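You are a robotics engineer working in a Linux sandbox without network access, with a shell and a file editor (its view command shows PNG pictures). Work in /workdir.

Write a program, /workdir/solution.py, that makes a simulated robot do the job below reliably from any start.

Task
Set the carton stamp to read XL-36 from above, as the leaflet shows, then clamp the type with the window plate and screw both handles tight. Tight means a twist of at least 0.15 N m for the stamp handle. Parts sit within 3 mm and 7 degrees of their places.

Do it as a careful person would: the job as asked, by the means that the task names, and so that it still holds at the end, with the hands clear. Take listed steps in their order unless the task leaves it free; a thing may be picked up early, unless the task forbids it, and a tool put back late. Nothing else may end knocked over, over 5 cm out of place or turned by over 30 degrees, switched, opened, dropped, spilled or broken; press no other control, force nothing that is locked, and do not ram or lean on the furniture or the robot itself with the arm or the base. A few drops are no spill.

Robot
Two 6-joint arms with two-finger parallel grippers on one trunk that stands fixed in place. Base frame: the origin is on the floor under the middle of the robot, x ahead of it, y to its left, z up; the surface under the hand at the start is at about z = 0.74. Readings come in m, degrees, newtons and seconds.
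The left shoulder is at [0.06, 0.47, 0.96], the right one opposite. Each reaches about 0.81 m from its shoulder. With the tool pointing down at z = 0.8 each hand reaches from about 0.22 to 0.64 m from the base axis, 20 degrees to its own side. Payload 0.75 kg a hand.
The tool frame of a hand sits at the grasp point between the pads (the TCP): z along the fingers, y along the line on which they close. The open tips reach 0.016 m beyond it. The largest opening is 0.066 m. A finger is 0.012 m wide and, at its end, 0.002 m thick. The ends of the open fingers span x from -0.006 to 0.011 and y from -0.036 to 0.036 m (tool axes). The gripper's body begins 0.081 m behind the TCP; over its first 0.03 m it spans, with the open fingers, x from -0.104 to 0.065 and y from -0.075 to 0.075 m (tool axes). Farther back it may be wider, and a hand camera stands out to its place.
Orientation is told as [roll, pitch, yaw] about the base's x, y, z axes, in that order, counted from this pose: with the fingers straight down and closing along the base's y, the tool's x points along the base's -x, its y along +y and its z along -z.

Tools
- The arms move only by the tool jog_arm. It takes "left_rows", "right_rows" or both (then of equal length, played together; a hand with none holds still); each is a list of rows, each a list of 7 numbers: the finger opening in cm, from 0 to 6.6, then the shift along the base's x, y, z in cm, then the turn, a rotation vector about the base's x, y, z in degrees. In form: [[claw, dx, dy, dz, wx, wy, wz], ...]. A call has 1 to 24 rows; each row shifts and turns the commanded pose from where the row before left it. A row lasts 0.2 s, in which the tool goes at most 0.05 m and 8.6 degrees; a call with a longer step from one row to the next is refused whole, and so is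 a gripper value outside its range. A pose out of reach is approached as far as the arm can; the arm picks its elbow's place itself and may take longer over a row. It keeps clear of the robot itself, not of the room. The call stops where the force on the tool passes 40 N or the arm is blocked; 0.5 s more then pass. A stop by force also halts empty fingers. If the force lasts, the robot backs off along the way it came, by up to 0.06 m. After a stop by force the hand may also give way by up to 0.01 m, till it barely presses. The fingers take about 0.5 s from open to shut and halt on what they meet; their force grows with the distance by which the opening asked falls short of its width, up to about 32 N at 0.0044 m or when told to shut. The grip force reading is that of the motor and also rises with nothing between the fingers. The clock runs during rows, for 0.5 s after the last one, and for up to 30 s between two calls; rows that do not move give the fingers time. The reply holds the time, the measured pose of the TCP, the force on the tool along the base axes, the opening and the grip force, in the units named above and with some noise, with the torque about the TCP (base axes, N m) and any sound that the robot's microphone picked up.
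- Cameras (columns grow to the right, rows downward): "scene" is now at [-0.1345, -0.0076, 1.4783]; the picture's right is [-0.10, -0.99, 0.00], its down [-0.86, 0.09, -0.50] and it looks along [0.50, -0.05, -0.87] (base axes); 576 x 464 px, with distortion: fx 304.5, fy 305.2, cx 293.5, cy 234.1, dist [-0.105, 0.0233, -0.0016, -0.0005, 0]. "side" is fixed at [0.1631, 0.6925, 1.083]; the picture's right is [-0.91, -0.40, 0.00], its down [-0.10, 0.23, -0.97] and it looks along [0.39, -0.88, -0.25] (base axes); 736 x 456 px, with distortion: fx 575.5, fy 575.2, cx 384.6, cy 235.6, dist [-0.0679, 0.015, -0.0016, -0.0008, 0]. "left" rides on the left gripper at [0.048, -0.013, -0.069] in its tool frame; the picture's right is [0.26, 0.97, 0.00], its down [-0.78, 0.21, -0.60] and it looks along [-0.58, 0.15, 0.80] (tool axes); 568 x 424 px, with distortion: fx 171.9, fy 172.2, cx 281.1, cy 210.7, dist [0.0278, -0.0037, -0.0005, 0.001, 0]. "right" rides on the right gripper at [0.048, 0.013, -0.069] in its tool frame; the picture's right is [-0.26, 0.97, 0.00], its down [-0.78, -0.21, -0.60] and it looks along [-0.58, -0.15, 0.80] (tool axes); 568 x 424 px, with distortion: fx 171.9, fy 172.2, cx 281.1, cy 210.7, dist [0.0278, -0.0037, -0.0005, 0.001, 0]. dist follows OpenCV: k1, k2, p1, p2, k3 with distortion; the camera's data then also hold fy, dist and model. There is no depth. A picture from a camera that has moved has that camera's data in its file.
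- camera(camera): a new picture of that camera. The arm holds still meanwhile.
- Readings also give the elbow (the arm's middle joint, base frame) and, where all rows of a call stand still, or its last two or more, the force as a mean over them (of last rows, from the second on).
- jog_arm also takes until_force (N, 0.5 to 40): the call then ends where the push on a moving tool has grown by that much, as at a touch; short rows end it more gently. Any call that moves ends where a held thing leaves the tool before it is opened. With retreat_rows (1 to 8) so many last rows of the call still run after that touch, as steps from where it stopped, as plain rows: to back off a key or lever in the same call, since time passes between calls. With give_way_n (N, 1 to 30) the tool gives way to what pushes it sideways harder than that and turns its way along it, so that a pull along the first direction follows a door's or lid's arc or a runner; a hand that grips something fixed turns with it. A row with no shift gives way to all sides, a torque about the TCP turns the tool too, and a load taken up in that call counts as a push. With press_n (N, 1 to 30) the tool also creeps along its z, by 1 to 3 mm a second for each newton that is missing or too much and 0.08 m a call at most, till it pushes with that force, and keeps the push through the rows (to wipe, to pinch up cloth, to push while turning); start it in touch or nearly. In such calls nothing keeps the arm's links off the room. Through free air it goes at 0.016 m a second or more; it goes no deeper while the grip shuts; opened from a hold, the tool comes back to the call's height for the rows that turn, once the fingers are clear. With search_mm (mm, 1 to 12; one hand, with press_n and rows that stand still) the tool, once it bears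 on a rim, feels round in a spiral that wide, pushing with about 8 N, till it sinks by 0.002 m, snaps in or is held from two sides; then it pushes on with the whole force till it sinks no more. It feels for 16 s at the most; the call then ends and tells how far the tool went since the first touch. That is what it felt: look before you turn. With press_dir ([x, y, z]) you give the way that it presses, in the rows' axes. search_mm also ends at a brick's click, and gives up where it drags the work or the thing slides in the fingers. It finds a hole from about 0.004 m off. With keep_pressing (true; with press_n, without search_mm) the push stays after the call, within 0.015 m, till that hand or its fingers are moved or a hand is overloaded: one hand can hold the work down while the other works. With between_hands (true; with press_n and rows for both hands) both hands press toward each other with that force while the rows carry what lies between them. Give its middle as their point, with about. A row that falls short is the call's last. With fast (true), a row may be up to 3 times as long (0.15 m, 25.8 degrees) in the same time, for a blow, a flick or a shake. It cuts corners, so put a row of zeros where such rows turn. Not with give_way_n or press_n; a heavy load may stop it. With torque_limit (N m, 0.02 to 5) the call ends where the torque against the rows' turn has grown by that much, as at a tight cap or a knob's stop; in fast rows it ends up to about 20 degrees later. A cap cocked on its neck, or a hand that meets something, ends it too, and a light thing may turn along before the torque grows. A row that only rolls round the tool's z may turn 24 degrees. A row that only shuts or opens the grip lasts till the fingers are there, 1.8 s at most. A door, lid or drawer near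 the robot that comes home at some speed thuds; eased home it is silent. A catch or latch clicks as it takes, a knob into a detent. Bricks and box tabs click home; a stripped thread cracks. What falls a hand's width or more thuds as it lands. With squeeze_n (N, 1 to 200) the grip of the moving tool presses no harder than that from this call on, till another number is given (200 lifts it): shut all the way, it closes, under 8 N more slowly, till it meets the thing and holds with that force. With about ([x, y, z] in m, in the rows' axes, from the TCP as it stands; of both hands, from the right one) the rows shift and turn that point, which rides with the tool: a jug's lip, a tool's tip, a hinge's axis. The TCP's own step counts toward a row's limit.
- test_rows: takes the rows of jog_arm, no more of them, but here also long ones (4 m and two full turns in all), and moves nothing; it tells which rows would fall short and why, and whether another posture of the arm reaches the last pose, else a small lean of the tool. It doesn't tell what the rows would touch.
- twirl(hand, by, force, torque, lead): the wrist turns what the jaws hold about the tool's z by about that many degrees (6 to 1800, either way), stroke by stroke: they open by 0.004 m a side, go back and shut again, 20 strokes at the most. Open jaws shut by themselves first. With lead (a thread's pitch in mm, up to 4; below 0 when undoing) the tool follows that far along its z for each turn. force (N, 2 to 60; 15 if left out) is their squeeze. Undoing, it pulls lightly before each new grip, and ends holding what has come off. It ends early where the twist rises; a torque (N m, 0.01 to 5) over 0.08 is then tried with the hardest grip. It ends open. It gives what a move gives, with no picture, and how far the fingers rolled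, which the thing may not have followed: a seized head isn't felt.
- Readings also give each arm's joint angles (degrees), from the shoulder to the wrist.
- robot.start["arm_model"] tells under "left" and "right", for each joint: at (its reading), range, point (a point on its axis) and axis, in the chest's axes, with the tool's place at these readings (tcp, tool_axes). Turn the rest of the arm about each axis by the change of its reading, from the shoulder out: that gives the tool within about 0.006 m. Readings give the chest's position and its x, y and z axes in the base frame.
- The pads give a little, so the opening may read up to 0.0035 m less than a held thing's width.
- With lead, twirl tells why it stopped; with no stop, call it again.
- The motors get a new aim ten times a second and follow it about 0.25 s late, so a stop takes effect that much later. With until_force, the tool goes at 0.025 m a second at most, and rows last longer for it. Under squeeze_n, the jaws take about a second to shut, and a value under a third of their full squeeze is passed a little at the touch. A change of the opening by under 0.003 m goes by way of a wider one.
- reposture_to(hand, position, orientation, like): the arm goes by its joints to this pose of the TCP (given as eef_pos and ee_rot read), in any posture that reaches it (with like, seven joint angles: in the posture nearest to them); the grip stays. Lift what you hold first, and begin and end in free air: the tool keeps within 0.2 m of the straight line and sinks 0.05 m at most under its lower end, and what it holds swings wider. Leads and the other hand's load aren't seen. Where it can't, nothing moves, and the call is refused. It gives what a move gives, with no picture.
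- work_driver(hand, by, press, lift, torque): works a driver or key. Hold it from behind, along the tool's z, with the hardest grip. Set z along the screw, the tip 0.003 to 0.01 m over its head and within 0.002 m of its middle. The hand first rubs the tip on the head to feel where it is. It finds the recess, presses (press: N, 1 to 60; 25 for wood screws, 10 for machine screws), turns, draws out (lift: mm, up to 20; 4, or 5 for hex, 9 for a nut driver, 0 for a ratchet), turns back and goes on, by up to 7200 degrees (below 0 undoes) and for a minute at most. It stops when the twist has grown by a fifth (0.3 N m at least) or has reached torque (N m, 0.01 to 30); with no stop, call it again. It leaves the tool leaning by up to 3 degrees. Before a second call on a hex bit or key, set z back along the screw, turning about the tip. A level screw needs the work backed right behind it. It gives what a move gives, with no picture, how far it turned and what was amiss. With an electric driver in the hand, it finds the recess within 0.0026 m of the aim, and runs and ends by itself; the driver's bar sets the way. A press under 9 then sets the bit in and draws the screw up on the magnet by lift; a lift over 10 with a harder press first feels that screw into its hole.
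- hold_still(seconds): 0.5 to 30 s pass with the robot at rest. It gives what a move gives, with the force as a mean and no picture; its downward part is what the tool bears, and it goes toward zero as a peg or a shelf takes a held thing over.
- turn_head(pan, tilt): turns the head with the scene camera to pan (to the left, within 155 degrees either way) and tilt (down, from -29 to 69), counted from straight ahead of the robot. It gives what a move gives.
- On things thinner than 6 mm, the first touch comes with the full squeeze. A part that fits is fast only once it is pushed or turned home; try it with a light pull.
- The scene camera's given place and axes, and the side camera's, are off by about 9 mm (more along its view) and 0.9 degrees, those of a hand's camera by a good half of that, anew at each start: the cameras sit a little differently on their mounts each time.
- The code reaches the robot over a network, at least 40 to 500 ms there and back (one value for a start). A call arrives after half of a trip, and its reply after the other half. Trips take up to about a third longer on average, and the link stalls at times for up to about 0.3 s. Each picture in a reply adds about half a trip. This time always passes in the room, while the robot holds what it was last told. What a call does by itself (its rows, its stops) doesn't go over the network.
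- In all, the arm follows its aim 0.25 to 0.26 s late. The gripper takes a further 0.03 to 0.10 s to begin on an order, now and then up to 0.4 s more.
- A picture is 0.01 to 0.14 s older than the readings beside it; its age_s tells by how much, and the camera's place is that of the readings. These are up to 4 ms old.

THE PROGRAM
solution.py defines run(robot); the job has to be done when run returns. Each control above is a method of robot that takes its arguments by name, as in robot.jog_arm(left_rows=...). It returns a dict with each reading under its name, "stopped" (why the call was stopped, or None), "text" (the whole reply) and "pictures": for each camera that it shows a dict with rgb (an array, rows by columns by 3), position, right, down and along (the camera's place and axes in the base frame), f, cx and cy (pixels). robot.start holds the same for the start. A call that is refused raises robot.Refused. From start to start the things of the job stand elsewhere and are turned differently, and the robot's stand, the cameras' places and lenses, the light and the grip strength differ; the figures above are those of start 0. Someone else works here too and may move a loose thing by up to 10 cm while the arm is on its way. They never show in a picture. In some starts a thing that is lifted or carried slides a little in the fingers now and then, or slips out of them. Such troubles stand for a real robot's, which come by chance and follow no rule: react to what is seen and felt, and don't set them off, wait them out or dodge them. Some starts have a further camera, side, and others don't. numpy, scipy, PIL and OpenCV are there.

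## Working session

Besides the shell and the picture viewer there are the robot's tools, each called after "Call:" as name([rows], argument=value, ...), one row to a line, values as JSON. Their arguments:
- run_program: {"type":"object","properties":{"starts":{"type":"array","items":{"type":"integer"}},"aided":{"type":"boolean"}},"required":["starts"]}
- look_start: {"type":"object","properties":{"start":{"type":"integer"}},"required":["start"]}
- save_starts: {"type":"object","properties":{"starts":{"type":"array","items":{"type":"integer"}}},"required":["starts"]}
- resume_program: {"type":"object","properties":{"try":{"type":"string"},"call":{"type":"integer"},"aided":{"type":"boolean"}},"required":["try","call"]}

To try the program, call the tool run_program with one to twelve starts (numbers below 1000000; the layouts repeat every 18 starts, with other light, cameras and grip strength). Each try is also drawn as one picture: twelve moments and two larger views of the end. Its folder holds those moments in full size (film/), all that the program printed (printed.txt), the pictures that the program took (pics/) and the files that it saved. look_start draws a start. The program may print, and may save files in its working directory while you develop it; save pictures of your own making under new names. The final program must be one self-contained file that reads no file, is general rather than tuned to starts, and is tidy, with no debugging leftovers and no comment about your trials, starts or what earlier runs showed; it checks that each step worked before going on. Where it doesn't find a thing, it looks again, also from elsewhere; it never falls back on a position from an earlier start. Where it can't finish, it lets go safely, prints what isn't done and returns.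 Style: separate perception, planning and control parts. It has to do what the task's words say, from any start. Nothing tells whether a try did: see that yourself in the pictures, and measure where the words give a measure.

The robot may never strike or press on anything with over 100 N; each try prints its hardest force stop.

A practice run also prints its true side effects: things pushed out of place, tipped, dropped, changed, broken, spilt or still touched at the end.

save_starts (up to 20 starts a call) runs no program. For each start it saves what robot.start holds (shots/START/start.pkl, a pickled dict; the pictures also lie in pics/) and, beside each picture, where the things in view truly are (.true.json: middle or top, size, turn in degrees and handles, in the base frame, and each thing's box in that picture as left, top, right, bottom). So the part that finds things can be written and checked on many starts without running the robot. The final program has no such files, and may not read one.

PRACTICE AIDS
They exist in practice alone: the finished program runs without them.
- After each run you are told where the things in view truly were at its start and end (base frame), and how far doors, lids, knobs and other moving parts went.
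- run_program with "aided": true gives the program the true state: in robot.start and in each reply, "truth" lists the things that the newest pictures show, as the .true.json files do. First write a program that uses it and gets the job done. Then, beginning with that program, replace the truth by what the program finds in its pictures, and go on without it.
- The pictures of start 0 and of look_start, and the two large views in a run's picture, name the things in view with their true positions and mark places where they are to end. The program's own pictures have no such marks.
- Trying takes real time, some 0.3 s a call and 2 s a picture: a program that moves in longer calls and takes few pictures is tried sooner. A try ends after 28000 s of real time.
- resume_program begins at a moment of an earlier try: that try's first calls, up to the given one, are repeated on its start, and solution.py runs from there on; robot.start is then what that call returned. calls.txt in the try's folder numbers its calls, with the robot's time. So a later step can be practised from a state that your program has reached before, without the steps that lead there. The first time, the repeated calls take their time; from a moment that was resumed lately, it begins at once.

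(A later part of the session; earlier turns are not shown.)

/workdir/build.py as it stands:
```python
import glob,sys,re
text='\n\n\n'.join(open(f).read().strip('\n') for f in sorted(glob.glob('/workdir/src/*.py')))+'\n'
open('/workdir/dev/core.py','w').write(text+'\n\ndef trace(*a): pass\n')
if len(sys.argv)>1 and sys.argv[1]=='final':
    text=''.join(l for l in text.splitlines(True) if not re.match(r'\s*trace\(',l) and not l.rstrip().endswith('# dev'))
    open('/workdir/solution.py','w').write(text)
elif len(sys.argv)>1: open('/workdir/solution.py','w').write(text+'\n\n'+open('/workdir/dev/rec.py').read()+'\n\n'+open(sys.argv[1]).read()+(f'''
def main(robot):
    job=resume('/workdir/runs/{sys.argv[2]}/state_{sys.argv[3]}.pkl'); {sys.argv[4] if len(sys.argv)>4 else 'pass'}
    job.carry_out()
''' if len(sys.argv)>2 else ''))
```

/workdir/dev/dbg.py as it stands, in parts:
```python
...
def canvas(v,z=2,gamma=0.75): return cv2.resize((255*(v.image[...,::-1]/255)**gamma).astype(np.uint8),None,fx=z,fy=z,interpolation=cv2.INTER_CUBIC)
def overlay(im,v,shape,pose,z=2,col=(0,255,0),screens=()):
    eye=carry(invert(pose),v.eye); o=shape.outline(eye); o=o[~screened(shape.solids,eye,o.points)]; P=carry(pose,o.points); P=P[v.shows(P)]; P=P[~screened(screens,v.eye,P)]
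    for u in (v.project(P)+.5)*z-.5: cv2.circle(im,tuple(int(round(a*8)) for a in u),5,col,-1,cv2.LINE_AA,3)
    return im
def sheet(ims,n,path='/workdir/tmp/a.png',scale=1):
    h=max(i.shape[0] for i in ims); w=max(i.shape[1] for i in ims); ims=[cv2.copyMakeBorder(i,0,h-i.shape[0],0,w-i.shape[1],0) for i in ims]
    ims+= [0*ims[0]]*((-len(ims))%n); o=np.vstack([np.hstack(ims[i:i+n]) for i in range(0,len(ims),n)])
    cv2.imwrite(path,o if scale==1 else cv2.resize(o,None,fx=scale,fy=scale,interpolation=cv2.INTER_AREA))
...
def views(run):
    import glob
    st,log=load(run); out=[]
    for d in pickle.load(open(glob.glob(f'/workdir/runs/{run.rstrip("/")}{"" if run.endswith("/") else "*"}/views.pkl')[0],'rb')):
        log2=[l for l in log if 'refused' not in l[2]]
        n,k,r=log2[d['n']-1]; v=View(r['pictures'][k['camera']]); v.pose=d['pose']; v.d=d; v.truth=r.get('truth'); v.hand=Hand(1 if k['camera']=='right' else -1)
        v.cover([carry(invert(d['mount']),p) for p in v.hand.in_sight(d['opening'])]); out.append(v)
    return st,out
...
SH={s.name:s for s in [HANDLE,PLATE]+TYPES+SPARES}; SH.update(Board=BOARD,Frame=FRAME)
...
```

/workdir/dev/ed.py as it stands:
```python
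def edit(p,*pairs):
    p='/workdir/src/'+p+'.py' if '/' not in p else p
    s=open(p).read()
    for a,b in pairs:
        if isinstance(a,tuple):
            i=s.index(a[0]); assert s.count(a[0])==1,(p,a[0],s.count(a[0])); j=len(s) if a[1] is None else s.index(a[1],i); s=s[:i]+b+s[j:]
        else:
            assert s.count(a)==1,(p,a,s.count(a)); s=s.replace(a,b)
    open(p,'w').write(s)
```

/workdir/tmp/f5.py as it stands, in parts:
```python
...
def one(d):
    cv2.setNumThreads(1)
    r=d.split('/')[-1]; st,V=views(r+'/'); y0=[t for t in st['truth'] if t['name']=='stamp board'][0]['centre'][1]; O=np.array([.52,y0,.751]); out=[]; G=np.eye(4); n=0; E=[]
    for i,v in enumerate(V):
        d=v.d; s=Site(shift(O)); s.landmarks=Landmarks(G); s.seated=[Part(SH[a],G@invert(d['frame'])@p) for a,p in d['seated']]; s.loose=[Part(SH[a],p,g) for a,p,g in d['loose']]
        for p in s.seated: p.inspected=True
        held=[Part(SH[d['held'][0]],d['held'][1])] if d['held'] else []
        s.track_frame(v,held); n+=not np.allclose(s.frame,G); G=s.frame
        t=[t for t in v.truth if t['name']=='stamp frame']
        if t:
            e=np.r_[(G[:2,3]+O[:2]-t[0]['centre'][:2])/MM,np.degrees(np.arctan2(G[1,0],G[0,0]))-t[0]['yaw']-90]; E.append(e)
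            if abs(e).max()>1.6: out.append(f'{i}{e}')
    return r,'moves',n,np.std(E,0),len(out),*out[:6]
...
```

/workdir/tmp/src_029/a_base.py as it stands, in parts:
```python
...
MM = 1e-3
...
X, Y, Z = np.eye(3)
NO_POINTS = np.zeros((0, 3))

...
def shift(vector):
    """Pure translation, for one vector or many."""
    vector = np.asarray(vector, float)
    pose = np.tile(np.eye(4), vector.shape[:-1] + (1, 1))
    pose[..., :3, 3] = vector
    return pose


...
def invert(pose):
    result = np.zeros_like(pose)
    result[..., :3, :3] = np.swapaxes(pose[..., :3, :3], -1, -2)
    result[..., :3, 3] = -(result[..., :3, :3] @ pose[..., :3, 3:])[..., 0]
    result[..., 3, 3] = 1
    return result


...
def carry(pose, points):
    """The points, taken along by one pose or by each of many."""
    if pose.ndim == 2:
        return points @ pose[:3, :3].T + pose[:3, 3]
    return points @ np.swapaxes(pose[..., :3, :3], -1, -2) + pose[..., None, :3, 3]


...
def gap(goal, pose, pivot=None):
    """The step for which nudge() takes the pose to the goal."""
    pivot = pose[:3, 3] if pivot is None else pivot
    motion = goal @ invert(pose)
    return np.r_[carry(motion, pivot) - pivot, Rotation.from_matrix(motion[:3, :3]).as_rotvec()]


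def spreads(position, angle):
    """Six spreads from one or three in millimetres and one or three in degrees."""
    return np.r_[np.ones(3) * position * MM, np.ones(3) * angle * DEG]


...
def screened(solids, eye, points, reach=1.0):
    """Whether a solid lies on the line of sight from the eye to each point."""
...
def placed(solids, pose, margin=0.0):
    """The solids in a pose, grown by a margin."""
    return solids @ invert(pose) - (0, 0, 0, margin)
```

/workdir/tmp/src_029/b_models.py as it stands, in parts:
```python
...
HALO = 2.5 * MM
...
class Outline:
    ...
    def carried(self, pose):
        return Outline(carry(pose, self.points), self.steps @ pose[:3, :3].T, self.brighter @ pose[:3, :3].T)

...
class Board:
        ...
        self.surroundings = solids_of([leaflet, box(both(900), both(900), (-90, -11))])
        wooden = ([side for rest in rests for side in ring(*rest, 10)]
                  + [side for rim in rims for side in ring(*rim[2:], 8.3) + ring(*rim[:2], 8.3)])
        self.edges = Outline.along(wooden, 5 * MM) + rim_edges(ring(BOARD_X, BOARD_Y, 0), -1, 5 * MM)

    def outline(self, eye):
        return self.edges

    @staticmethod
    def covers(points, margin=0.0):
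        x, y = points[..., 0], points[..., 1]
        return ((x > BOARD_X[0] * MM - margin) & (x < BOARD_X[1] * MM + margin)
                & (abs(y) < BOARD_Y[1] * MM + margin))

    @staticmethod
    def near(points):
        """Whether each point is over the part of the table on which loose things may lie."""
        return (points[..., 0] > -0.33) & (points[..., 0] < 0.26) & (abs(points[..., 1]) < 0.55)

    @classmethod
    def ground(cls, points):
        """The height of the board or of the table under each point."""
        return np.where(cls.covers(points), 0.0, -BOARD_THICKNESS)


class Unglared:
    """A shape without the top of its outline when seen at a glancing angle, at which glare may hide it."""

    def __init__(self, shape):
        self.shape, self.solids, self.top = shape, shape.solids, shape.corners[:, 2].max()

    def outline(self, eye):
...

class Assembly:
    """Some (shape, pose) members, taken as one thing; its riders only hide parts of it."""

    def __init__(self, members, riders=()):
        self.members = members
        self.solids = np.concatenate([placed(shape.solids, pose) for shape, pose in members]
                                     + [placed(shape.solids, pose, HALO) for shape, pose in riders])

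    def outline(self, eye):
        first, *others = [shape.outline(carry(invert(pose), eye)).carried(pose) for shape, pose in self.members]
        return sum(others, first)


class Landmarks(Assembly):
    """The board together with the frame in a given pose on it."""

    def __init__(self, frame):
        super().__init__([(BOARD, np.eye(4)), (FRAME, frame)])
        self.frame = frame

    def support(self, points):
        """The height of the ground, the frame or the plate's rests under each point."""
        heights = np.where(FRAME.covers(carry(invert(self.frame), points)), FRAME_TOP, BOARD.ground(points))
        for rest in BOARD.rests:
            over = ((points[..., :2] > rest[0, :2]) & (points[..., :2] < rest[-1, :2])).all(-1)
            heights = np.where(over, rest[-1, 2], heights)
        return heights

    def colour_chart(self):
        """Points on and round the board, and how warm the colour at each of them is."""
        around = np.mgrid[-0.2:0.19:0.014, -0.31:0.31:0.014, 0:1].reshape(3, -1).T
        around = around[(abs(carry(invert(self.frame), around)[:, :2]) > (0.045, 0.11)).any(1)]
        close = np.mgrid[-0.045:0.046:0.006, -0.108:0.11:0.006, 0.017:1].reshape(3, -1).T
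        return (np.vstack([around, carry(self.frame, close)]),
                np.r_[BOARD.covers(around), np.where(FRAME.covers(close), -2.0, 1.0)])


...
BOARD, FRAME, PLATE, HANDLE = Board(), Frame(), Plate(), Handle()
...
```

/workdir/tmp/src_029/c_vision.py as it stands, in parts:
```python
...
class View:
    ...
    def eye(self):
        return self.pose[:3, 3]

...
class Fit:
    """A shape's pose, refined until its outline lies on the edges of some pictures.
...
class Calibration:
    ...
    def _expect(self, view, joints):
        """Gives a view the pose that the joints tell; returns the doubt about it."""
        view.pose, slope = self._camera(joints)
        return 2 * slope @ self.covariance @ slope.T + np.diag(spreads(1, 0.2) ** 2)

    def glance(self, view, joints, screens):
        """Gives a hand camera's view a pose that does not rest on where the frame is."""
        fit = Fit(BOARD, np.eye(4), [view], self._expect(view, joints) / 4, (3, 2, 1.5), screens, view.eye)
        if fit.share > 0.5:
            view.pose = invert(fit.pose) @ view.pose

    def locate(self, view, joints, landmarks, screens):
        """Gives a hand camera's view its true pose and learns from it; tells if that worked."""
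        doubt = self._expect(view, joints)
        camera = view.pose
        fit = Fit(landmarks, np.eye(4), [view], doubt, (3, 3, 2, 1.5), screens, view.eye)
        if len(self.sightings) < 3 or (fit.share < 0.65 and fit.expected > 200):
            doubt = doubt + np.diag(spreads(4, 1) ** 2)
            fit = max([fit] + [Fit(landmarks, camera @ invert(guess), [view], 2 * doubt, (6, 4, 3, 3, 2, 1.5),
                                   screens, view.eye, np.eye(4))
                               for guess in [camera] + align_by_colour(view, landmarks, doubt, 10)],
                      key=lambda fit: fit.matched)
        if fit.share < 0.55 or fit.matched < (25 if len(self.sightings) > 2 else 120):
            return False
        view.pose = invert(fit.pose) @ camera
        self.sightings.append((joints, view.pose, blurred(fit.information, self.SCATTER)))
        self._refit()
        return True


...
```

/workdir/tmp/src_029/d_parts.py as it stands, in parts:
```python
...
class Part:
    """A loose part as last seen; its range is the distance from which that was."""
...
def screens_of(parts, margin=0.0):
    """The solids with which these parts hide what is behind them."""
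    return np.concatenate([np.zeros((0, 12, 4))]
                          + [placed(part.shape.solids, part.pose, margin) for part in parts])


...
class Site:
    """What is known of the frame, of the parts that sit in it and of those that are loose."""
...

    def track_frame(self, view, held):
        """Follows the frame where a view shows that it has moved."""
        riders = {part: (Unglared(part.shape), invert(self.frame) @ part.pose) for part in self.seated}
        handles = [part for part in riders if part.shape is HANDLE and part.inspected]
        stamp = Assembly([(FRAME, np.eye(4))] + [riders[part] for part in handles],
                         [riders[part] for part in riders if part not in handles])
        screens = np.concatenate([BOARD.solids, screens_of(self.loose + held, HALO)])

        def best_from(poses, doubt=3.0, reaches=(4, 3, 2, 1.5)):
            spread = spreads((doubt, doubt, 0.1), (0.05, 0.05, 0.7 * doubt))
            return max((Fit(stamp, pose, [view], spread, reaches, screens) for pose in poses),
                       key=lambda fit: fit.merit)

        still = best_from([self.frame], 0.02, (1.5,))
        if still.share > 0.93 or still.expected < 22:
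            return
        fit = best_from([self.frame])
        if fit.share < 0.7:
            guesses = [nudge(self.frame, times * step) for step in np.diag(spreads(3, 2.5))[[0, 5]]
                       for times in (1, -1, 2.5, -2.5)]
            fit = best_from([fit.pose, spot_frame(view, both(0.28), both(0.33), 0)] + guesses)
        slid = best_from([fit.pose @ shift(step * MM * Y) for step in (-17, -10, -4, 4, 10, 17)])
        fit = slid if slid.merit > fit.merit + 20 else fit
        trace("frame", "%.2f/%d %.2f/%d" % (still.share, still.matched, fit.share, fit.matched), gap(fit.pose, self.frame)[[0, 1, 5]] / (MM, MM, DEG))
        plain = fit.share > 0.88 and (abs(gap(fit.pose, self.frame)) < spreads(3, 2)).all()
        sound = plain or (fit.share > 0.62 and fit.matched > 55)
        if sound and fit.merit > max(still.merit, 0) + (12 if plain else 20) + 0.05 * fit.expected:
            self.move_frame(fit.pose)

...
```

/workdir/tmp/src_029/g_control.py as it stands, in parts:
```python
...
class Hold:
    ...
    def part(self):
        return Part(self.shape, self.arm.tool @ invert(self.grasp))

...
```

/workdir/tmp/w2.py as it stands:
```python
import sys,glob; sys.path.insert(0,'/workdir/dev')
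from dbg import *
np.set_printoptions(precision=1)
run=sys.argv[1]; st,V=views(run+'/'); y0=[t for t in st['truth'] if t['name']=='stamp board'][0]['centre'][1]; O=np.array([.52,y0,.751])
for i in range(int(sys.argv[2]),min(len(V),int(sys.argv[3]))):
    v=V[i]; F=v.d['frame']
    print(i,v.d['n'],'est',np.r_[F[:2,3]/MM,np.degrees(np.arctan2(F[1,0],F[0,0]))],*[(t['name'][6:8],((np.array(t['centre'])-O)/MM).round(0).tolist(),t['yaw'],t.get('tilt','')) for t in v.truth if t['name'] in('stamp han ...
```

View /workdir/tmp/a.png

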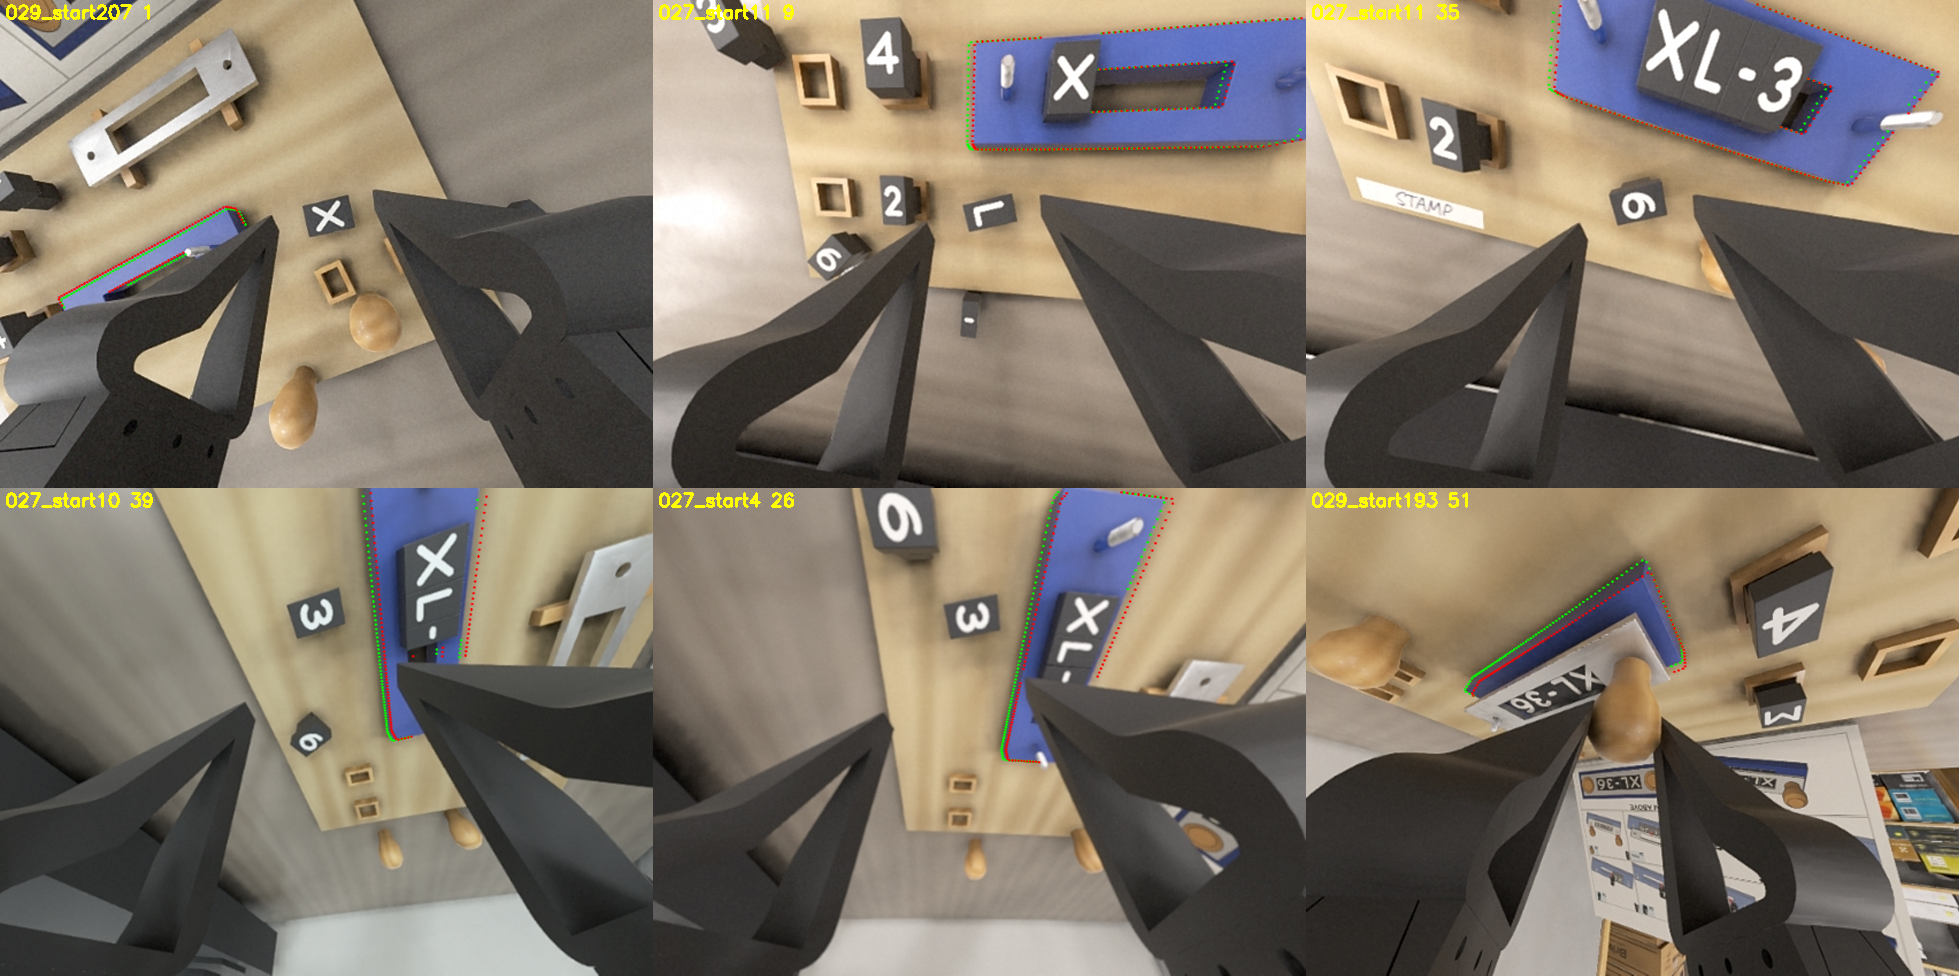

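```bash
cd /workdir && grep -H "held.*True" runs/02[6-9]*/trace.txt | cut -c1-140; grep -H "left the tool" runs/02[5-9]*/trace.txt | cut -c1-120; python tmp/w2.py 027_start11 6 13 | cut -c1-60; python - <<'EOF'
import sys; sys.path.insert(0,'/workdir/dev')
from dbg import *
st,V=views('027_start11/')
print([t for t in st['truth'] if t['name'] in('stamp board','stamp frame')])
for i in (3,8,9,10,35): print(i,[(t['centre'],t['yaw']) for t in V[i].truth if t['name']=='stamp frame'])
v=V[9]; im=canvas(v,1.5); overlay(im,v,BOARD,np.eye(4),1.5); v=V[35]; im2=canvas(v,1.5); overlay(im2,v,BOARD,np.eye(4),1.5); sheet([im,im2],2)
EOF
grep -E " (look|frame) " runs/027_start11/trace.txt | sed -n 8,20p
```

```text
runs/026_start1/trace.txt:  33    79 held X 0.30/23 0.84/81 [-1.4  0.1 -0.2 -0.5 -0.   0.1] [ 0.1 -0.4 14.   0.3 -0.3  0.6] True
runs/026_start17/trace.txt: 178   380 held 6 0.12/8 0.41/23 [ 0.5 -0.2  0.3  0.1  0.  -0.2] [-3.9  0.4 -3.2 -2.6 -0.7  0.2] True
runs/026_start17/trace.txt: 193   419 held 6 0.50/25 0.72/35 [ 0.4  0.5 -0.5 -0.5  0.3 -0.1] [-0.6  1.3  0.1 -1.3 -1.4 -0. ] True
runs/026_start17/trace.txt: 259   550 held handle 0.82/50 0.91/56 [-0.7  0.  -0.1 -0.1  0.5  0.1] [-1.5 -0.7  1.1 -1.1  2.8  1.9] True
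runs/026_start17/trace.txt: 271   569 held handle 0.83/50 0.98/61 [-0.2 -0.3  0.4  0.6 -0.3 -0.3] [ 0.3  0.1  0.3  1.3 -1.8 -1.5] True
runs/026_start17/trace.txt: 292   603 held handle 0.68/42 0.75/46 [ 0.2  0.1  0.  -0.1  0.5  0. ] [-0.8 -0.7  1.2 -0.9  3.   2.2] True
runs/026_start5/trace.txt:  59   133 held - 0.75/36 0.96/47 [ 1.9  0.4  1.4 -0.1  0.8  0.2] [ 0.  -0.   5.   2.   7.3  1.1] True
runs/026_start5/trace.txt: 148   303 held 3 0.81/75 0.89/82 [-0.5  0.3  0.8  0.1  0.3 -0.2] [-0.9  0.3  1.  -1.7 -3.4 -1.3] True
runs/026_start5/trace.txt: 249   484 held handle 0.67/35 0.77/39 [ 0.1 -0.5  1.5  0.2 -0.5 -0.1] [-0.8 -1.1  2.9 -0.7  1.9  0.6] True
runs/026_start5/trace.txt: 251   486 held handle 0.82/42 0.88/46 [-0.1 -0.7  0.1  0.1 -0.2 -0.1] [-0.3 -1.   5.   2.1 -2.7  0.4] True
runs/026_start5/trace.txt: 257   495 held handle 0.76/39 0.85/44 [-0.2 -0.9  0.1  0.1  0.   0. ] [-0.7 -0.6 -4.5 -0.6  3.5  1.9] True
runs/026_start5/trace.txt: 263   504 held handle 0.79/40 0.86/45 [ 0.1 -0.8 -0.1 -0.1  0.   0.1] [-0.3 -0.8  0.2  0.4  1.   1.3] True
runs/026_start5/trace.txt: 290   544 held handle 0.73/38 0.82/43 [-0.1 -0.7 -0.4  0.1  0.1 -0.1] [ 1.3 -0.4  3.5  2.2 -6.3 -2. ] True
runs/026_start5/trace.txt: 309   578 held handle 0.70/44 0.83/51 [-0.2 -0.3 -0.2 -0.2 -0.   0.1] [-1.  -0.   3.2 -0.2  1.2  0.1] True
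runs/026_start5/trace.txt: 341   634 held handle 0.79/44 0.91/52 [-0.7 -0.1  0.1  0.1 -0.1  0.9] [-0.9  0.1  1.2  0.  -2.2  1.5] True
runs/026_start5/trace.txt: 397   742 held handle 0.49/21 0.93/26 [-0.2  0.5  0.2  0.2 -0.3  0.2] [ 1.1  0.   0.1 -0.5 13.1 -0.5] True
runs/026_start7/trace.txt:  77   159 held - 0.81/53 0.89/59 [-0.4  0.4  0.  -0.3 -0.5 -0.5] [-0.3  0.5  0.4 -0.1 -2.2 -0.6] True
runs/026_start7/trace.txt: 217   430 held handle 0.82/50 0.89/54 [-0.1 -0.1 -0.2 -0.2  0.2  0.1] [-0.2 -0.2 -0.1 -0.2  0.6  0.5] True
runs/026_start7/trace.txt: 239   466 held handle 0.86/58 0.94/65 [-0.4  0.3  0.3 -0.1  0.1  0.1] [-0.5  0.3  0.3 -3.   1.  -2.4] True
runs/026_start7/trace.txt: 258   500 held handle 0.59/37 0.75/47 [-0.2 -0.   0.6 -0.1  0.1  0. ] [-1.7 -0.7  2.3 -0.5  4.   2.1] True
runs/026_start8/trace.txt:  36    87 held L 0.46/28 0.91/54 [ 0.1  0.8  0.1 -0.7 -0.6  1.3] [-0.4  0.6 -0.4 -3.7  2.2  4.2] True
runs/026_start8/trace.txt: 110   240 held L 0.82/62 0.90/71 [-0.7 -1.2  0.8  0.   0.1 -0.2] [-0.2 -1.   0.8 -0.8  6.4 -1.2] True
runs/026_start8/trace.txt: 151   311 held 3 0.55/36 0.70/45 [-0.4 -1.4  0.5  0.4  0.2 -0.3] [-1.1  0.2  1.1  3.8  2.6 -2. ] True
runs/026_start8/trace.txt: 207   435 held 6 0.82/77 0.95/90 [ 0.5 -0.1  1.7 -0.   2.5 -0.3] [-0.8 -0.5  4.1 -0.7  4.2 -0.6] True
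runs/026_start8/trace.txt: 260   530 held handle 0.80/50 0.89/53 [ 0.  -0.  -0.8 -0.   0.2  0. ] [-1.1 -0.2  0.3 -0.4  3.   0.4] True
runs/027_start4/trace.txt: 274   522 held handle 0.70/31 0.92/38 [-1.6 -0.1  0.4 -0.3  5.8  0.4] True
runs/029_start195/trace.txt: 230   446 held handle 0.63/30 0.94/44 [-0.3 -0.4  8.1  0.1 -0.9  0. ] True
runs/029_start200/trace.txt: 253   457 held handle 0.65/28 0.90/36 [ 1.  -0.8 11.6  0.9  1.9 -0.3] True
runs/029_start205/trace.txt: 175   389 held 6 0.51/51 0.94/89 [-0.1 -0.5  8.6 -0.3  3.4 -0.1] True
runs/029_start205/trace.txt: 198   434 mishap the right arm stopped: stopped in row 9 (right hand): the held thing left 
6 41 est [0. 0. 0.] ('ha', [-154.0, -197.0, 13.0], -6.0, 0) 
7 43 est [0. 0. 0.] ('ha', [-154.0, -197.0, 13.0], -6.0, 0) 
8 50 est [0. 0. 0.] ('ha', [-154.0, -197.0, 13.0], -6.0, 0) 
9 59 est [-0.2 -3.5 -0. ] ('ha', [-154.0, -197.0, 13.0], -6.
10 61 est [ 0.4 -4.5  0.2] ('ha', [-154.0, -197.0, 13.0], -6
11 63 est [-0.2 -4.3 -0. ] ('ha', [-154.0, -197.0, 13.0], -6
12 71 est [ 0.1  0.  -0. ] ('ha', [-154.0, -197.0, 13.0], -6
[{'name': 'stamp frame', 'centre': [0.52, -0.02, 0.775], 'size': [0.18, 0.054, 0.049], 'yaw': -90.0, 'tilt': 0, 'foot_top_z': [0.751, 0.8]}, {'name': 'stamp board', 'centre': [0.54, -0.02, 0.75], 'size': [0.49, 0.32, 0.021], 'yaw': -90.0, 'tilt': 0, 'foot_top_z': [0.74, 0.761]}]
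3 [([0.52, -0.02, 0.775], -90.0)]
8 [([0.52, -0.02, 0.775], -90.0)]
9 [([0.52, -0.02, 0.775], -90.0)]
10 [([0.52, -0.02, 0.775], -90.0)]
35 [([0.52, -0.02, 0.775], -90.0)]
  33    80 look 4 r True [ 0.3  0.4  0.2 -0.1 -0.  -0. ]
  38    88 look 5 r True [-0.2 -0.3 -0.5  0.  -0.  -0. ]
  41    97 look 6 l True [ 0.3 -0.1 -0.2  0.   0.1 -0.1]
  43   102 look 7 l True [ 0.  -0.  -0.   0.   0.1 -0. ]
  50   120 look 8 l True [ 0.6 -0.4  0.1 -0.1  0.1 -0. ]
  59   143 frame 0.78/142 0.90/159 [-0.2 -3.5 -0. ]
  59   143 look 9 r True [-0.5 -1.   0.3  0.2  0.1  0.1]
  61   150 frame 0.34/51 0.91/138 [ 0.5 -1.   0.2]
  61   150 look 10 r True [-0.1 -1.4  0.5  0.2  0.2  0.1]
  63   153 frame 0.40/71 0.91/162 [-0.6  0.2 -0.2]
  63   153 look 11 r True [ 0.2 -1.   0.5  0.1 -0.  -0. ]
  71   175 frame 0.74/92 0.97/118 [ 0.3  4.4 -0. ]
  71   175 look 12 r True [0.2 0.2 0.1 0.  0.  0.1]
```

View /workdir/tmp/a.png

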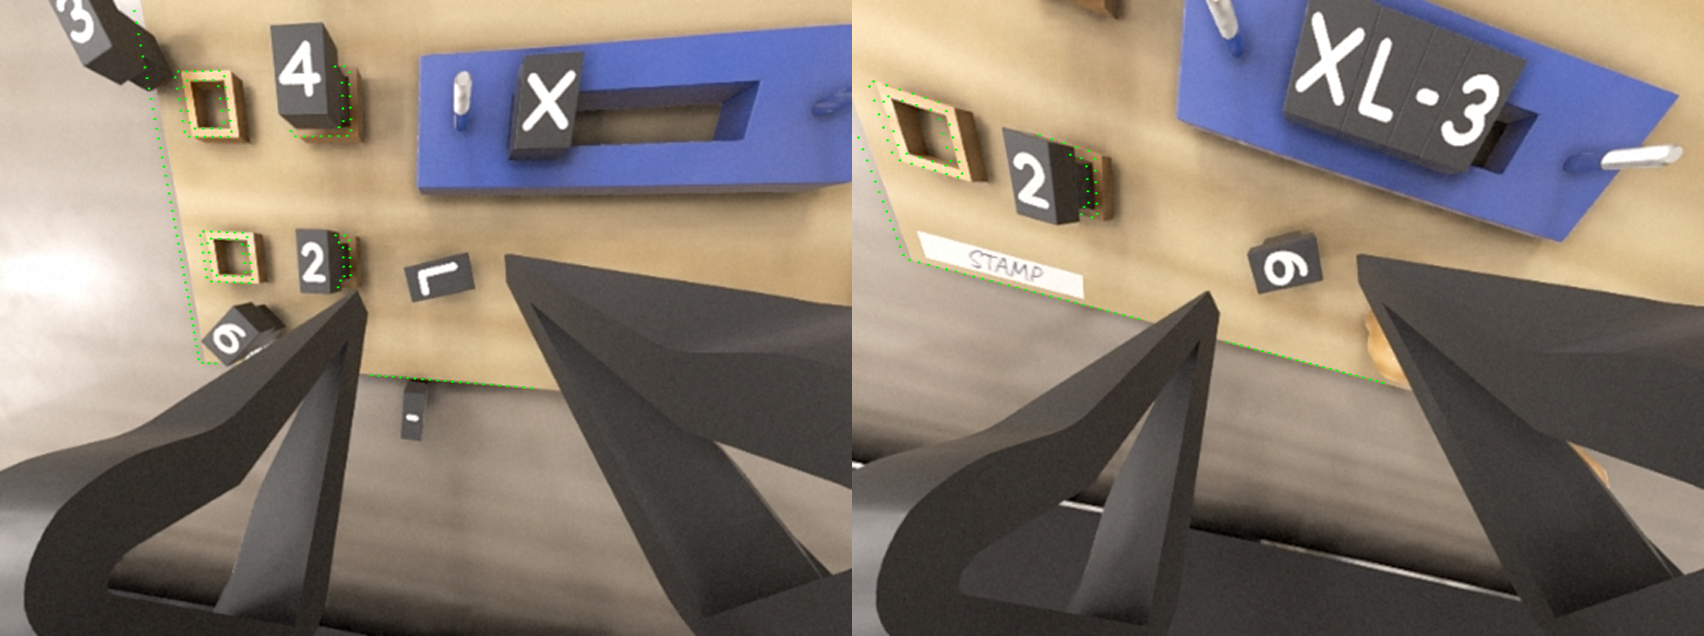

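```bash
cd /workdir && cat > tmp/l1.py <<'EOF'
import sys,glob; sys.path.insert(0,'/workdir/dev')
from dbg import *
from multiprocessing import Pool
np.set_printoptions(precision=1)
def one(d):
    cv2.setNumThreads(1)
    r=d.split('/')[-1]; st,V=views(r+'/'); y0=[t for t in st['truth'] if t['name']=='stamp board'][0]['centre'][1]; O=np.array([.52,y0,.751]); out=[]; L=Landmarks(np.eye(4))
    for i,v in enumerate(V):
        d=v.d
        if sum(a=='handle' for a,p in d['seated'])==2: break
        back=invert(d['frame']); parts=[Part(SH[a],back@p) for a,p in d['seated']]+[Part(SH[a],p) for a,p,_ in d['loose']]+([Part(SH[d['held'][0]],d['held'][1])] if d['held'] else [])
        scr=screens_of(parts,HALO); t=time.time()
        f0=Fit(L,np.eye(4),[v],spreads(1.2,.25),(3,3,2,1.5),scr,v.eye)
        fs=[Fit(L,shift(s*4*MM),[v],spreads(4,.5),(4,3,2,1.5),scr,v.eye,np.eye(4)) for s in (X,-X,Y,-Y)]
        f=max(fs,key=lambda f:f.merit); g=gap(f.pose,f0.pose,v.eye+.12*v.pose[:3,2])
        out.append((r,i,f0.share,f0.expected,f.merit-f0.merit,g/spreads(1,1),time.time()-t,d['ok']))
    return out
if __name__=='__main__':
    R=sum(Pool(2).map(one,[d for p in sys.argv[1:] for d in sorted(glob.glob(f'/workdir/runs/{p}*'))]),[]); pickle.dump(R,open('/workdir/tmp/l1.pkl','wb'))
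    print(len(R),'t',np.mean([r[6] for r in R]),'share pct',np.percentile([r[2] for r in R],[1,5,25,50,75])*100,'not ok',sum(not r[7] for r in R))
    for r in R:
        if r[4]>3 and np.linalg.norm(r[5][:3])>1.5: print(r[0],r[1],'%.2f %d gain %d'%r[2:5],r[5],r[7])
EOF
time python tmp/l1.py 027 029
```

```text
1369 t 0.2792941438968901 share pct [ 0.  77.3 89.7 94.1 97.3] not ok 22
027_start11 9 0.70 347 gain 171 [-0.2 -3.8 -0.1 -0.1 -0.1 -0.1] True
027_start11 10 0.70 300 gain 166 [-0.1 -3.9 -0.2 -0.1 -0.1  0. ] True
027_start11 11 0.67 351 gain 190 [-0.2 -4.1  0.  -0.1 -0.1 -0. ] True
027_start11 35 0.71 261 gain 142 [-0.1 -4.3  0.1 -0.  -0.  -0. ] True
027_start11 36 0.65 189 gain 73 [ 0.1 -4.   0.  -0.1  0.1  0. ] True
027_start11 37 0.72 250 gain 134 [-0.  -4.2  0.  -0.  -0.   0. ] True
027_start11 45 0.56 113 gain 63 [-0.3 -1.7  0.2  0.1 -0.1 -0. ] False
027_start11 46 0.74 139 gain 42 [-0.  -3.8  0.1 -0.1 -0.  -0. ] True
027_start11 47 0.78 120 gain 29 [ 0.  -3.6 -0.  -0.1 -0.  -0. ] True
027_start11 49 0.65 115 gain 67 [-0.2 -2.9 -0.2  0.1 -0.2  0.1] True
027_start11 51 0.79 243 gain 49 [-0.5 -1.4  0.7 -0.   0.1 -0.3] True
027_start11 52 0.76 241 gain 64 [-0.6 -1.6  0.8 -0.1  0.1 -0.3] True
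027_start5 16 0.98 43 gain 7 [-0.  -2.2 -0.6 -0.1  0.  -0. ] True
027_start5 17 1.00 40 gain 8 [ 0.1 -2.2 -0.7 -0.1  0.  -0. ] True
027_start6 1 0.73 164 gain 87 [-2.2  0.6  0.7  0.1 -0.2  0.2] True
029_start201 29 0.54 89 gain 26 [-7.   1.5  4.5  0.   0.2 -0.2] False
029_start205 49 0.71 308 gain 30 [-0.7 -0.5  2.  -0.2  0.1 -0.1] True
real	3m39.295s
user	7m9.892s
sys	0m2.418s
```

```bash
cd /workdir && cat tmp/e.py | head -5; cat > tmp/e.py <<'EOF'
import sys; sys.path.insert(0,'/workdir/dev')
from ed import edit
edit('b_models',(('class Assembly:','class Landmarks'),'''class Assembly:
    """Some (shape, pose) members, taken as one thing. A halo round each rider hides the other members."""

    def __init__(self, members, riders=()):
        self.members = members
        self.solids = np.concatenate([placed(shape.solids, pose) for shape, pose in members])
        self.halos = [np.concatenate([NO_SOLIDS] + [placed(rider[0].solids, rider[1], HALO)
                                                    for rider in riders if rider is not member])
                      for member in members]

    def outline(self, eye):
        outlines = [shape.outline(carry(invert(pose), eye)).carried(pose) for shape, pose in self.members]
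        first, *others = [outline[~screened(halos, eye, outline.points)]
                          for outline, halos in zip(outlines, self.halos)]
        return sum(others, first)


'''))
edit('a_base',('NO_POINTS = np.zeros((0, 3))','NO_POINTS, NO_SOLIDS = np.zeros((0, 3)), np.zeros((0, 12, 4))'))
edit('c_vision',(('    def glance(self','        if len(self.sightings) < 3 or'),'''    @staticmethod
    def _fit_near(landmarks, view, doubt, screens):
        """The fit of fixed things to a view whose pose is known to within a few millimetres."""
        fit = Fit(landmarks, np.eye(4), [view], doubt, (3, 3, 2, 1.5), screens, view.eye)
        if fit.share > 0.88:
            return fit
        aside = max((Fit(landmarks, shift(4 * MM * way), [view], doubt + np.diag(spreads(4, 0.4) ** 2),
                         (4, 3, 2, 1.5), screens, view.eye, np.eye(4)) for way in (X, -X, Y, -Y)),
                    key=lambda fit: fit.merit)
        return aside if aside.merit > fit.merit + 15 else fit

    def glance(self, view, joints, screens):
        """Gives a hand camera's view a pose that does not rest on where the frame is."""
        fit = self._fit_near(BOARD, view, self._expect(view, joints) / 4, screens)
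        if fit.share > 0.5:
            view.pose = invert(fit.pose) @ view.pose

    def locate(self, view, joints, landmarks, screens):
        """Gives a hand camera's view its true pose and learns from it; tells if that worked."""
        doubt = self._expect(view, joints)
        camera = view.pose
        fit = self._fit_near(landmarks, view, doubt, screens)
'''))
edit('d_parts',('''    return np.concatenate([np.zeros((0, 12, 4))]
                          + [placed(part.shape.solids, part.pose, margin) for part in parts])''','''    return np.concatenate([NO_SOLIDS] + [placed(part.shape.solids, part.pose, margin) for part in parts])'''),
(('    def track_frame(self','        screens = np.concatenate([BOARD.solids'),'''    def track_frame(self, view, held, wary):
        """Follows the frame where a view shows that it has moved: far or, if wary, even slightly."""
        riders = {part: (Unglared(part.shape), invert(self.frame) @ part.pose) for part in self.seated}
        telling = [part for part in riders if part.shape is PLATE or (part.shape is HANDLE and part.inspected)]
        stamp = Assembly([(FRAME, np.eye(4))] + [riders[part] for part in telling], list(riders.values()))
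'''),
('if still.share > 0.93 or still.expected < 22:','if still.share > (0.93 if wary else 0.5) or still.expected < 22:'),
(('        plain = fit.share > 0.88','        if sound and fit.merit'),'''        moved = abs(gap(fit.pose, self.frame) / spreads(3, 2)).max()
        plain = wary and fit.share > 0.88 and moved < 1
        sound = plain or (fit.share > 0.62 and fit.matched > 55 and (wary or moved > 2.5))
'''))
EOF
python tmp/e.py && python build.py && sed -i 's/s.track_frame(v,held);/s.track_frame(v,held,sum(a=="handle" for a,p in d["seated"])==2);/' tmp/f5.py && time python tmp/f5.py 027 029
```

```text
import sys; sys.path.insert(0,'/workdir/dev')
from ed import edit
edit('f_planner',
("FINGER_ROOM = 10 * MM\n","STEADY_ELBOW = 42 * DEG\nFINGER_ROOM = 10 * MM\n"),
("""            easy = [cost < 2.2 and crowding(arm, others, tool, 2 * BULB_RADIUS + FINGER_ROOM) < 0.5
027_start1 moves 17 [0.6 1.1 0.4] 8 90[2.4 2.1 1.4] 91[2.4 3.1 1.4] 92[1.4 4.1 1.4] 93[1.4 5.1 1.4] 94[1.4 5.1 1.4] 95[2.4 5.1 1.4]
027_start10 moves 14 [0.5 0.3 0.3] 3 79[-1.8  0.8 -0.3] 80[-1.8  0.8 -0.3] 81[-1.8  0.8 -0.3]
027_start11 moves 15 [1.5 1.3 0.5] 11 73[-0.2 -0.8 -2. ] 74[-0.2 -1.8 -2. ] 75[-4.2 -2.8  1. ] 76[ 4.  3. -0.] 77[ 1.8  0.4 -0.4] 88[ 4.8 11.2  0. ]
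027_start12 moves 16 [0.2 0.3 0.2] 0
027_start4 moves 20 [0.4 0.4 0.2] 4 100[-0.1 -1.9 -0.4] 102[-1.8 -0.1 -0.3] 103[-1.8  0.9  0.7] 104[-0.8 -2.1 -0.3]
027_start5 moves 21 [0.4 0.3 0.2] 1 93[-1.7  0.1 -0.3]
027_start6 moves 16 [0.3 0.3 0.2] 1 77[ 0.8  1.8 -0.2]
027_start9 moves 22 [0.3 0.4 0.2] 0
029_start193 moves 31 [0.3 0.4 0.2] 1 104[ 2.  -0.7  0.3]
029_start194 moves 19 [0.4 0.2 0.3] 0
029_start195 moves 11 [0.5 0.3 0.2] 0
029_start196 moves 13 [0.4 0.2 0.2] 0
029_start197 moves 20 [0.3 0.4 0.2] 0
029_start198 moves 16 [0.6 0.3 0.2] 2 97[-1.9  0.3 -0.4] 102[-1.7  0.3 -0.3]
029_start200 moves 15 [0.4 0.4 0.4] 1 97[ 0.2 -1.7  0.4]
029_start201 moves 17 [0.3 0.3 0.4] 2 92[ 1.8 -0.6  2.3] 101[ 1.  -0.4  1.8]
029_start205 moves 0 [0. 0. 0.] 0
029_start206 moves 0 [0. 0. 0.] 0
029_start207 moves 13 [0.3 0.3 0.2] 0
029_start208 moves 14 [0.5 0.3 0.2] 4 109[-1.8  0.8 -1. ] 114[-1.9  0.5 -0.2] 115[-1.7  1.3 -0.2] 117[-1.7  0.4  0.1]
real	6m22.743s
user	12m37.821s
sys	0m1.904s
```

```bash
cd /workdir && cat > tmp/f7.py <<'EOF'
import sys,glob; sys.path.insert(0,'/workdir/dev')
from dbg import *
np.set_printoptions(precision=1)
r=sys.argv[1]; a0,a1=int(sys.argv[2]),int(sys.argv[3]); st,V=views(r+'/'); y0=[t for t in st['truth'] if t['name']=='stamp board'][0]['centre'][1]; O=np.array([.52,y0,.751]); G=V[a0-1].d['frame']
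msg=[]; core.trace=lambda *a:msg.append(a[1:])
for i in range(a0,a1):
    v=V[i]; d=v.d; s=Site(shift(O)); s.landmarks=Landmarks(G); s.seated=[Part(SH[a],G@invert(d['frame'])@p) for a,p in d['seated']]; s.loose=[Part(SH[a],p,g) for a,p,g in d['loose']]
    for p in s.seated: p.inspected=True
    t0=time.time(); s.track_frame(v,[],True); G=s.frame; t=[t for t in v.truth if t['name']=='stamp frame']
    print(i,'%.1fs'%(time.time()-t0),np.r_[G[:2,3]/MM,np.degrees(np.arctan2(G[1,0],G[0,0]))],t and np.r_[(t[0]['centre'][:2]-O[:2])/MM,t[0]['yaw']+90],*(msg.pop() if msg else ()))
EOF
python tmp/f7.py 027_start1 86 99; python tmp/f7.py 027_start11 70 92
```

```text
86 0.7s [ 2.6  4.8 -0.3] [3. 3. 0.] 0.41/145 0.62/220 [-0.6  0.6 -1.2]
87 0.7s [ 2.6  4.8 -0.3] [3. 4. 1.] 0.63/218 0.60/210 [0.3 0.3 0.3]
88 0.7s [ 2.6  4.8 -0.3] [3. 4. 1.] 0.55/194 0.61/217 [0.2 0.4 0.1]
89 1.0s [ 3.2  5.  -0.1] [3. 4. 1.] 0.55/258 0.68/319 [0.7 0.2 0.2]
90 0.9s [ 3.2  5.  -0.1] [ 1.  3. -1.] 0.33/173 0.59/297 [-2.7 -0.4 -0.8]
91 0.9s [ 3.2  5.  -0.1] [ 1.  2. -1.] 0.28/142 0.55/279 [-2.3 -1.8 -0.5]
92 0.9s [ 3.2  5.  -0.1] [ 2.  1. -1.] 0.28/141 0.60/298 [-2.3 -3.4 -0.6]
93 0.9s [ 3.2  5.  -0.1] [ 2.  0. -1.] 0.29/146 0.54/271 [-1.5 -3.2 -1.2]
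94 0.9s [ 3.2  5.  -0.1] [ 2.  0. -1.] 0.27/133 0.50/246 [-1.7 -3.6 -1.1]
95 0.9s [ 3.2  5.  -0.1] [ 1.  0. -1.] 0.19/95 0.60/300 [-2.3 -4.  -0.9]
96 1.0s [ 0.5  1.5 -1.2] [ 1.  0. -2.] 0.22/107 0.71/334 [-2.8 -3.5 -1.2]
97 0.2s [ 0.5  1.5 -1.2] [ 1.  0. -2.] 0.87/140 0.86/138 [-0.1 -0.1 -0.2]
98 0.5s [ 0.5  1.5 -1.2] [ 0.  0. -2.] 0.56/83 0.62/92 [-0.5 -0.2 -0.5]
70 0.6s [-1.6  1.7  2.1] [-1.  2.  2.] 0.45/115 0.46/117 [ 0.1  0.6 -0.2]
71 0.6s [-1.6  1.7  2.1] [-1.  2.  2.] 0.39/102 0.57/150 [ 0.1  0.9 -0.2]
72 0.6s [-1.6  1.7  2.1] [-1.  2.  2.] 0.40/100 0.56/140 [ 0.3  1.  -0.3]
73 0.6s [-1.6  1.7  2.1] [-1.  2.  3.] 0.41/101 0.55/139 [ 0.5  1.1 -0.2]
74 0.6s [-1.6  1.7  2.1] [-1.  3.  3.] 0.39/97 0.50/126 [0.1 0.9 0. ]
75 0.6s [-1.6  1.7  2.1] [3. 4. 0.] 0.06/13 0.55/139 [ 4.9  2.  -3. ]
76 0.7s [ 7.   7.1 -0. ] [3. 4. 0.] 0.24/69 0.69/189 [ 8.6  5.4 -2.1]
77 0.6s [ 1.7  2.4 -2.5] [ 0.  2. -2.] 0.16/37 0.75/191 [-5.3 -4.8 -2.5]
78 0.2s [ 1.   2.1 -2.1] [ 1.  2. -2.] 0.69/179 0.84/222 [-0.7 -0.2  0.4]
79 0.3s [ 1.   2.1 -2.1] [ 1.  2. -2.] 0.81/209 0.83/214 [ 0.  -0.2 -0. ]
80 0.3s [ 1.2  1.6 -2.4] [ 0.  1. -2.] 0.66/158 0.84/203 [ 0.2 -0.5 -0.3]
81 0.3s [ 1.2  1.6 -2.4] [ 1.  2. -2.] 0.86/218 0.86/219 [-0.5  0.1  0.2]
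82 0.3s [ 0.2  1.8 -2.7] [ 0.  2. -2.] 0.52/128 0.88/219 [-1.   0.2 -0.3]
83 0.3s [ 0.2  1.8 -2.7] [ 0.  2. -2.] 0.83/198 0.83/200 [-0.   0.   0.1]
84 0.2s [-0.2  1.9 -3. ] [ 0.  2. -3.] 0.55/127 0.87/206 [-0.4  0.1 -0.2]
85 0.2s [-0.2  1.9 -3. ] [ 0.  2. -3.] 0.88/199 0.88/200 [-0.  -0.   0.1]
86 0.2s [-0.7  1.8 -3.3] [ 0.  2. -3.] 0.46/101 0.85/191 [-0.5 -0.1 -0.3]
87 0.2s [-0.8  1.8 -3.7] [-1.  2. -3.] 0.65/144 0.86/189 [-0.1 -0.1 -0.4]
88 0.7s [ 7.8 11.2 -1. ] [ 3.  0. -1.] 0.29/81 0.66/186 [8.7 9.4 2.7]
89 0.6s [ 7.   2.8 -1. ] [ 4.  1. -1.] 0.26/56 0.63/163 [-0.8 -8.5 -0. ]
90 0.6s [ 7.   2.8 -1. ] [ 1.  0. -2.] 0.12/30 0.30/73 [ 0.9 -2.3  3.8]
91 0.6s [ 7.   2.8 -1. ] [ 1.  0. -2.] 0.14/37 0.43/99 [-7.1 -3.1 -0.7]
```

```bash
cd /workdir && cp tmp/src_029/b_models.py src/b_models.py && cat > tmp/e.py <<'EOF'
import sys; sys.path.insert(0,'/workdir/dev')
from ed import edit
edit('d_parts',(("        telling = [part for part","        screens = np.concatenate([BOARD.solids"),'''        handles = [part for part in riders if part.shape is HANDLE and part.inspected]
        stamp = Assembly([(FRAME, np.eye(4))] + [riders[part] for part in handles],
                         [riders[part] for part in riders if part not in handles])
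'''))
EOF
python tmp/e.py && python build.py && diff tmp/src_029/d_parts.py src/d_parts.py; diff tmp/src_029/c_vision.py src/c_vision.py | head -50
```

```text
31,32c31
<     return np.concatenate([np.zeros((0, 12, 4))]
<                           + [placed(part.shape.solids, part.pose, margin) for part in parts])
---
>     return np.concatenate([NO_SOLIDS] + [placed(part.shape.solids, part.pose, margin) for part in parts])
262,263c261,262
<     def track_frame(self, view, held):
<         """Follows the frame where a view shows that it has moved."""
---
>     def track_frame(self, view, held, wary):
>         """Follows the frame where a view shows that it has moved: far or, if wary, even slightly."""
276c275
<         if still.share > 0.93 or still.expected < 22:
---
>         if still.share > (0.93 if wary else 0.5) or still.expected < 22:
286,287c285,287
<         plain = fit.share > 0.88 and (abs(gap(fit.pose, self.frame)) < spreads(3, 2)).all()
<         sound = plain or (fit.share > 0.62 and fit.matched > 55)
---
>         moved = abs(gap(fit.pose, self.frame) / spreads(3, 2)).max()
>         plain = wary and fit.share > 0.88 and moved < 1
>         sound = plain or (fit.share > 0.62 and fit.matched > 55 and (wary or moved > 2.5))
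302a303,313
>     @staticmethod
>     def _fit_near(landmarks, view, doubt, screens):
>         """The fit of fixed things to a view whose pose is known to within a few millimetres."""
>         fit = Fit(landmarks, np.eye(4), [view], doubt, (3, 3, 2, 1.5), screens, view.eye)
>         if fit.share > 0.88:
>             return fit
>         aside = max((Fit(landmarks, shift(4 * MM * way), [view], doubt + np.diag(spreads(4, 0.4) ** 2),
>                          (4, 3, 2, 1.5), screens, view.eye, np.eye(4)) for way in (X, -X, Y, -Y)),
>                     key=lambda fit: fit.merit)
>         return aside if aside.merit > fit.merit + 15 else fit
> 
305c316
<         fit = Fit(BOARD, np.eye(4), [view], self._expect(view, joints) / 4, (3, 2, 1.5), screens, view.eye)
---
>         fit = self._fit_near(BOARD, view, self._expect(view, joints) / 4, screens)
313c324
<         fit = Fit(landmarks, np.eye(4), [view], doubt, (3, 3, 2, 1.5), screens, view.eye)
---
>         fit = self._fit_near(landmarks, view, doubt, screens)
```

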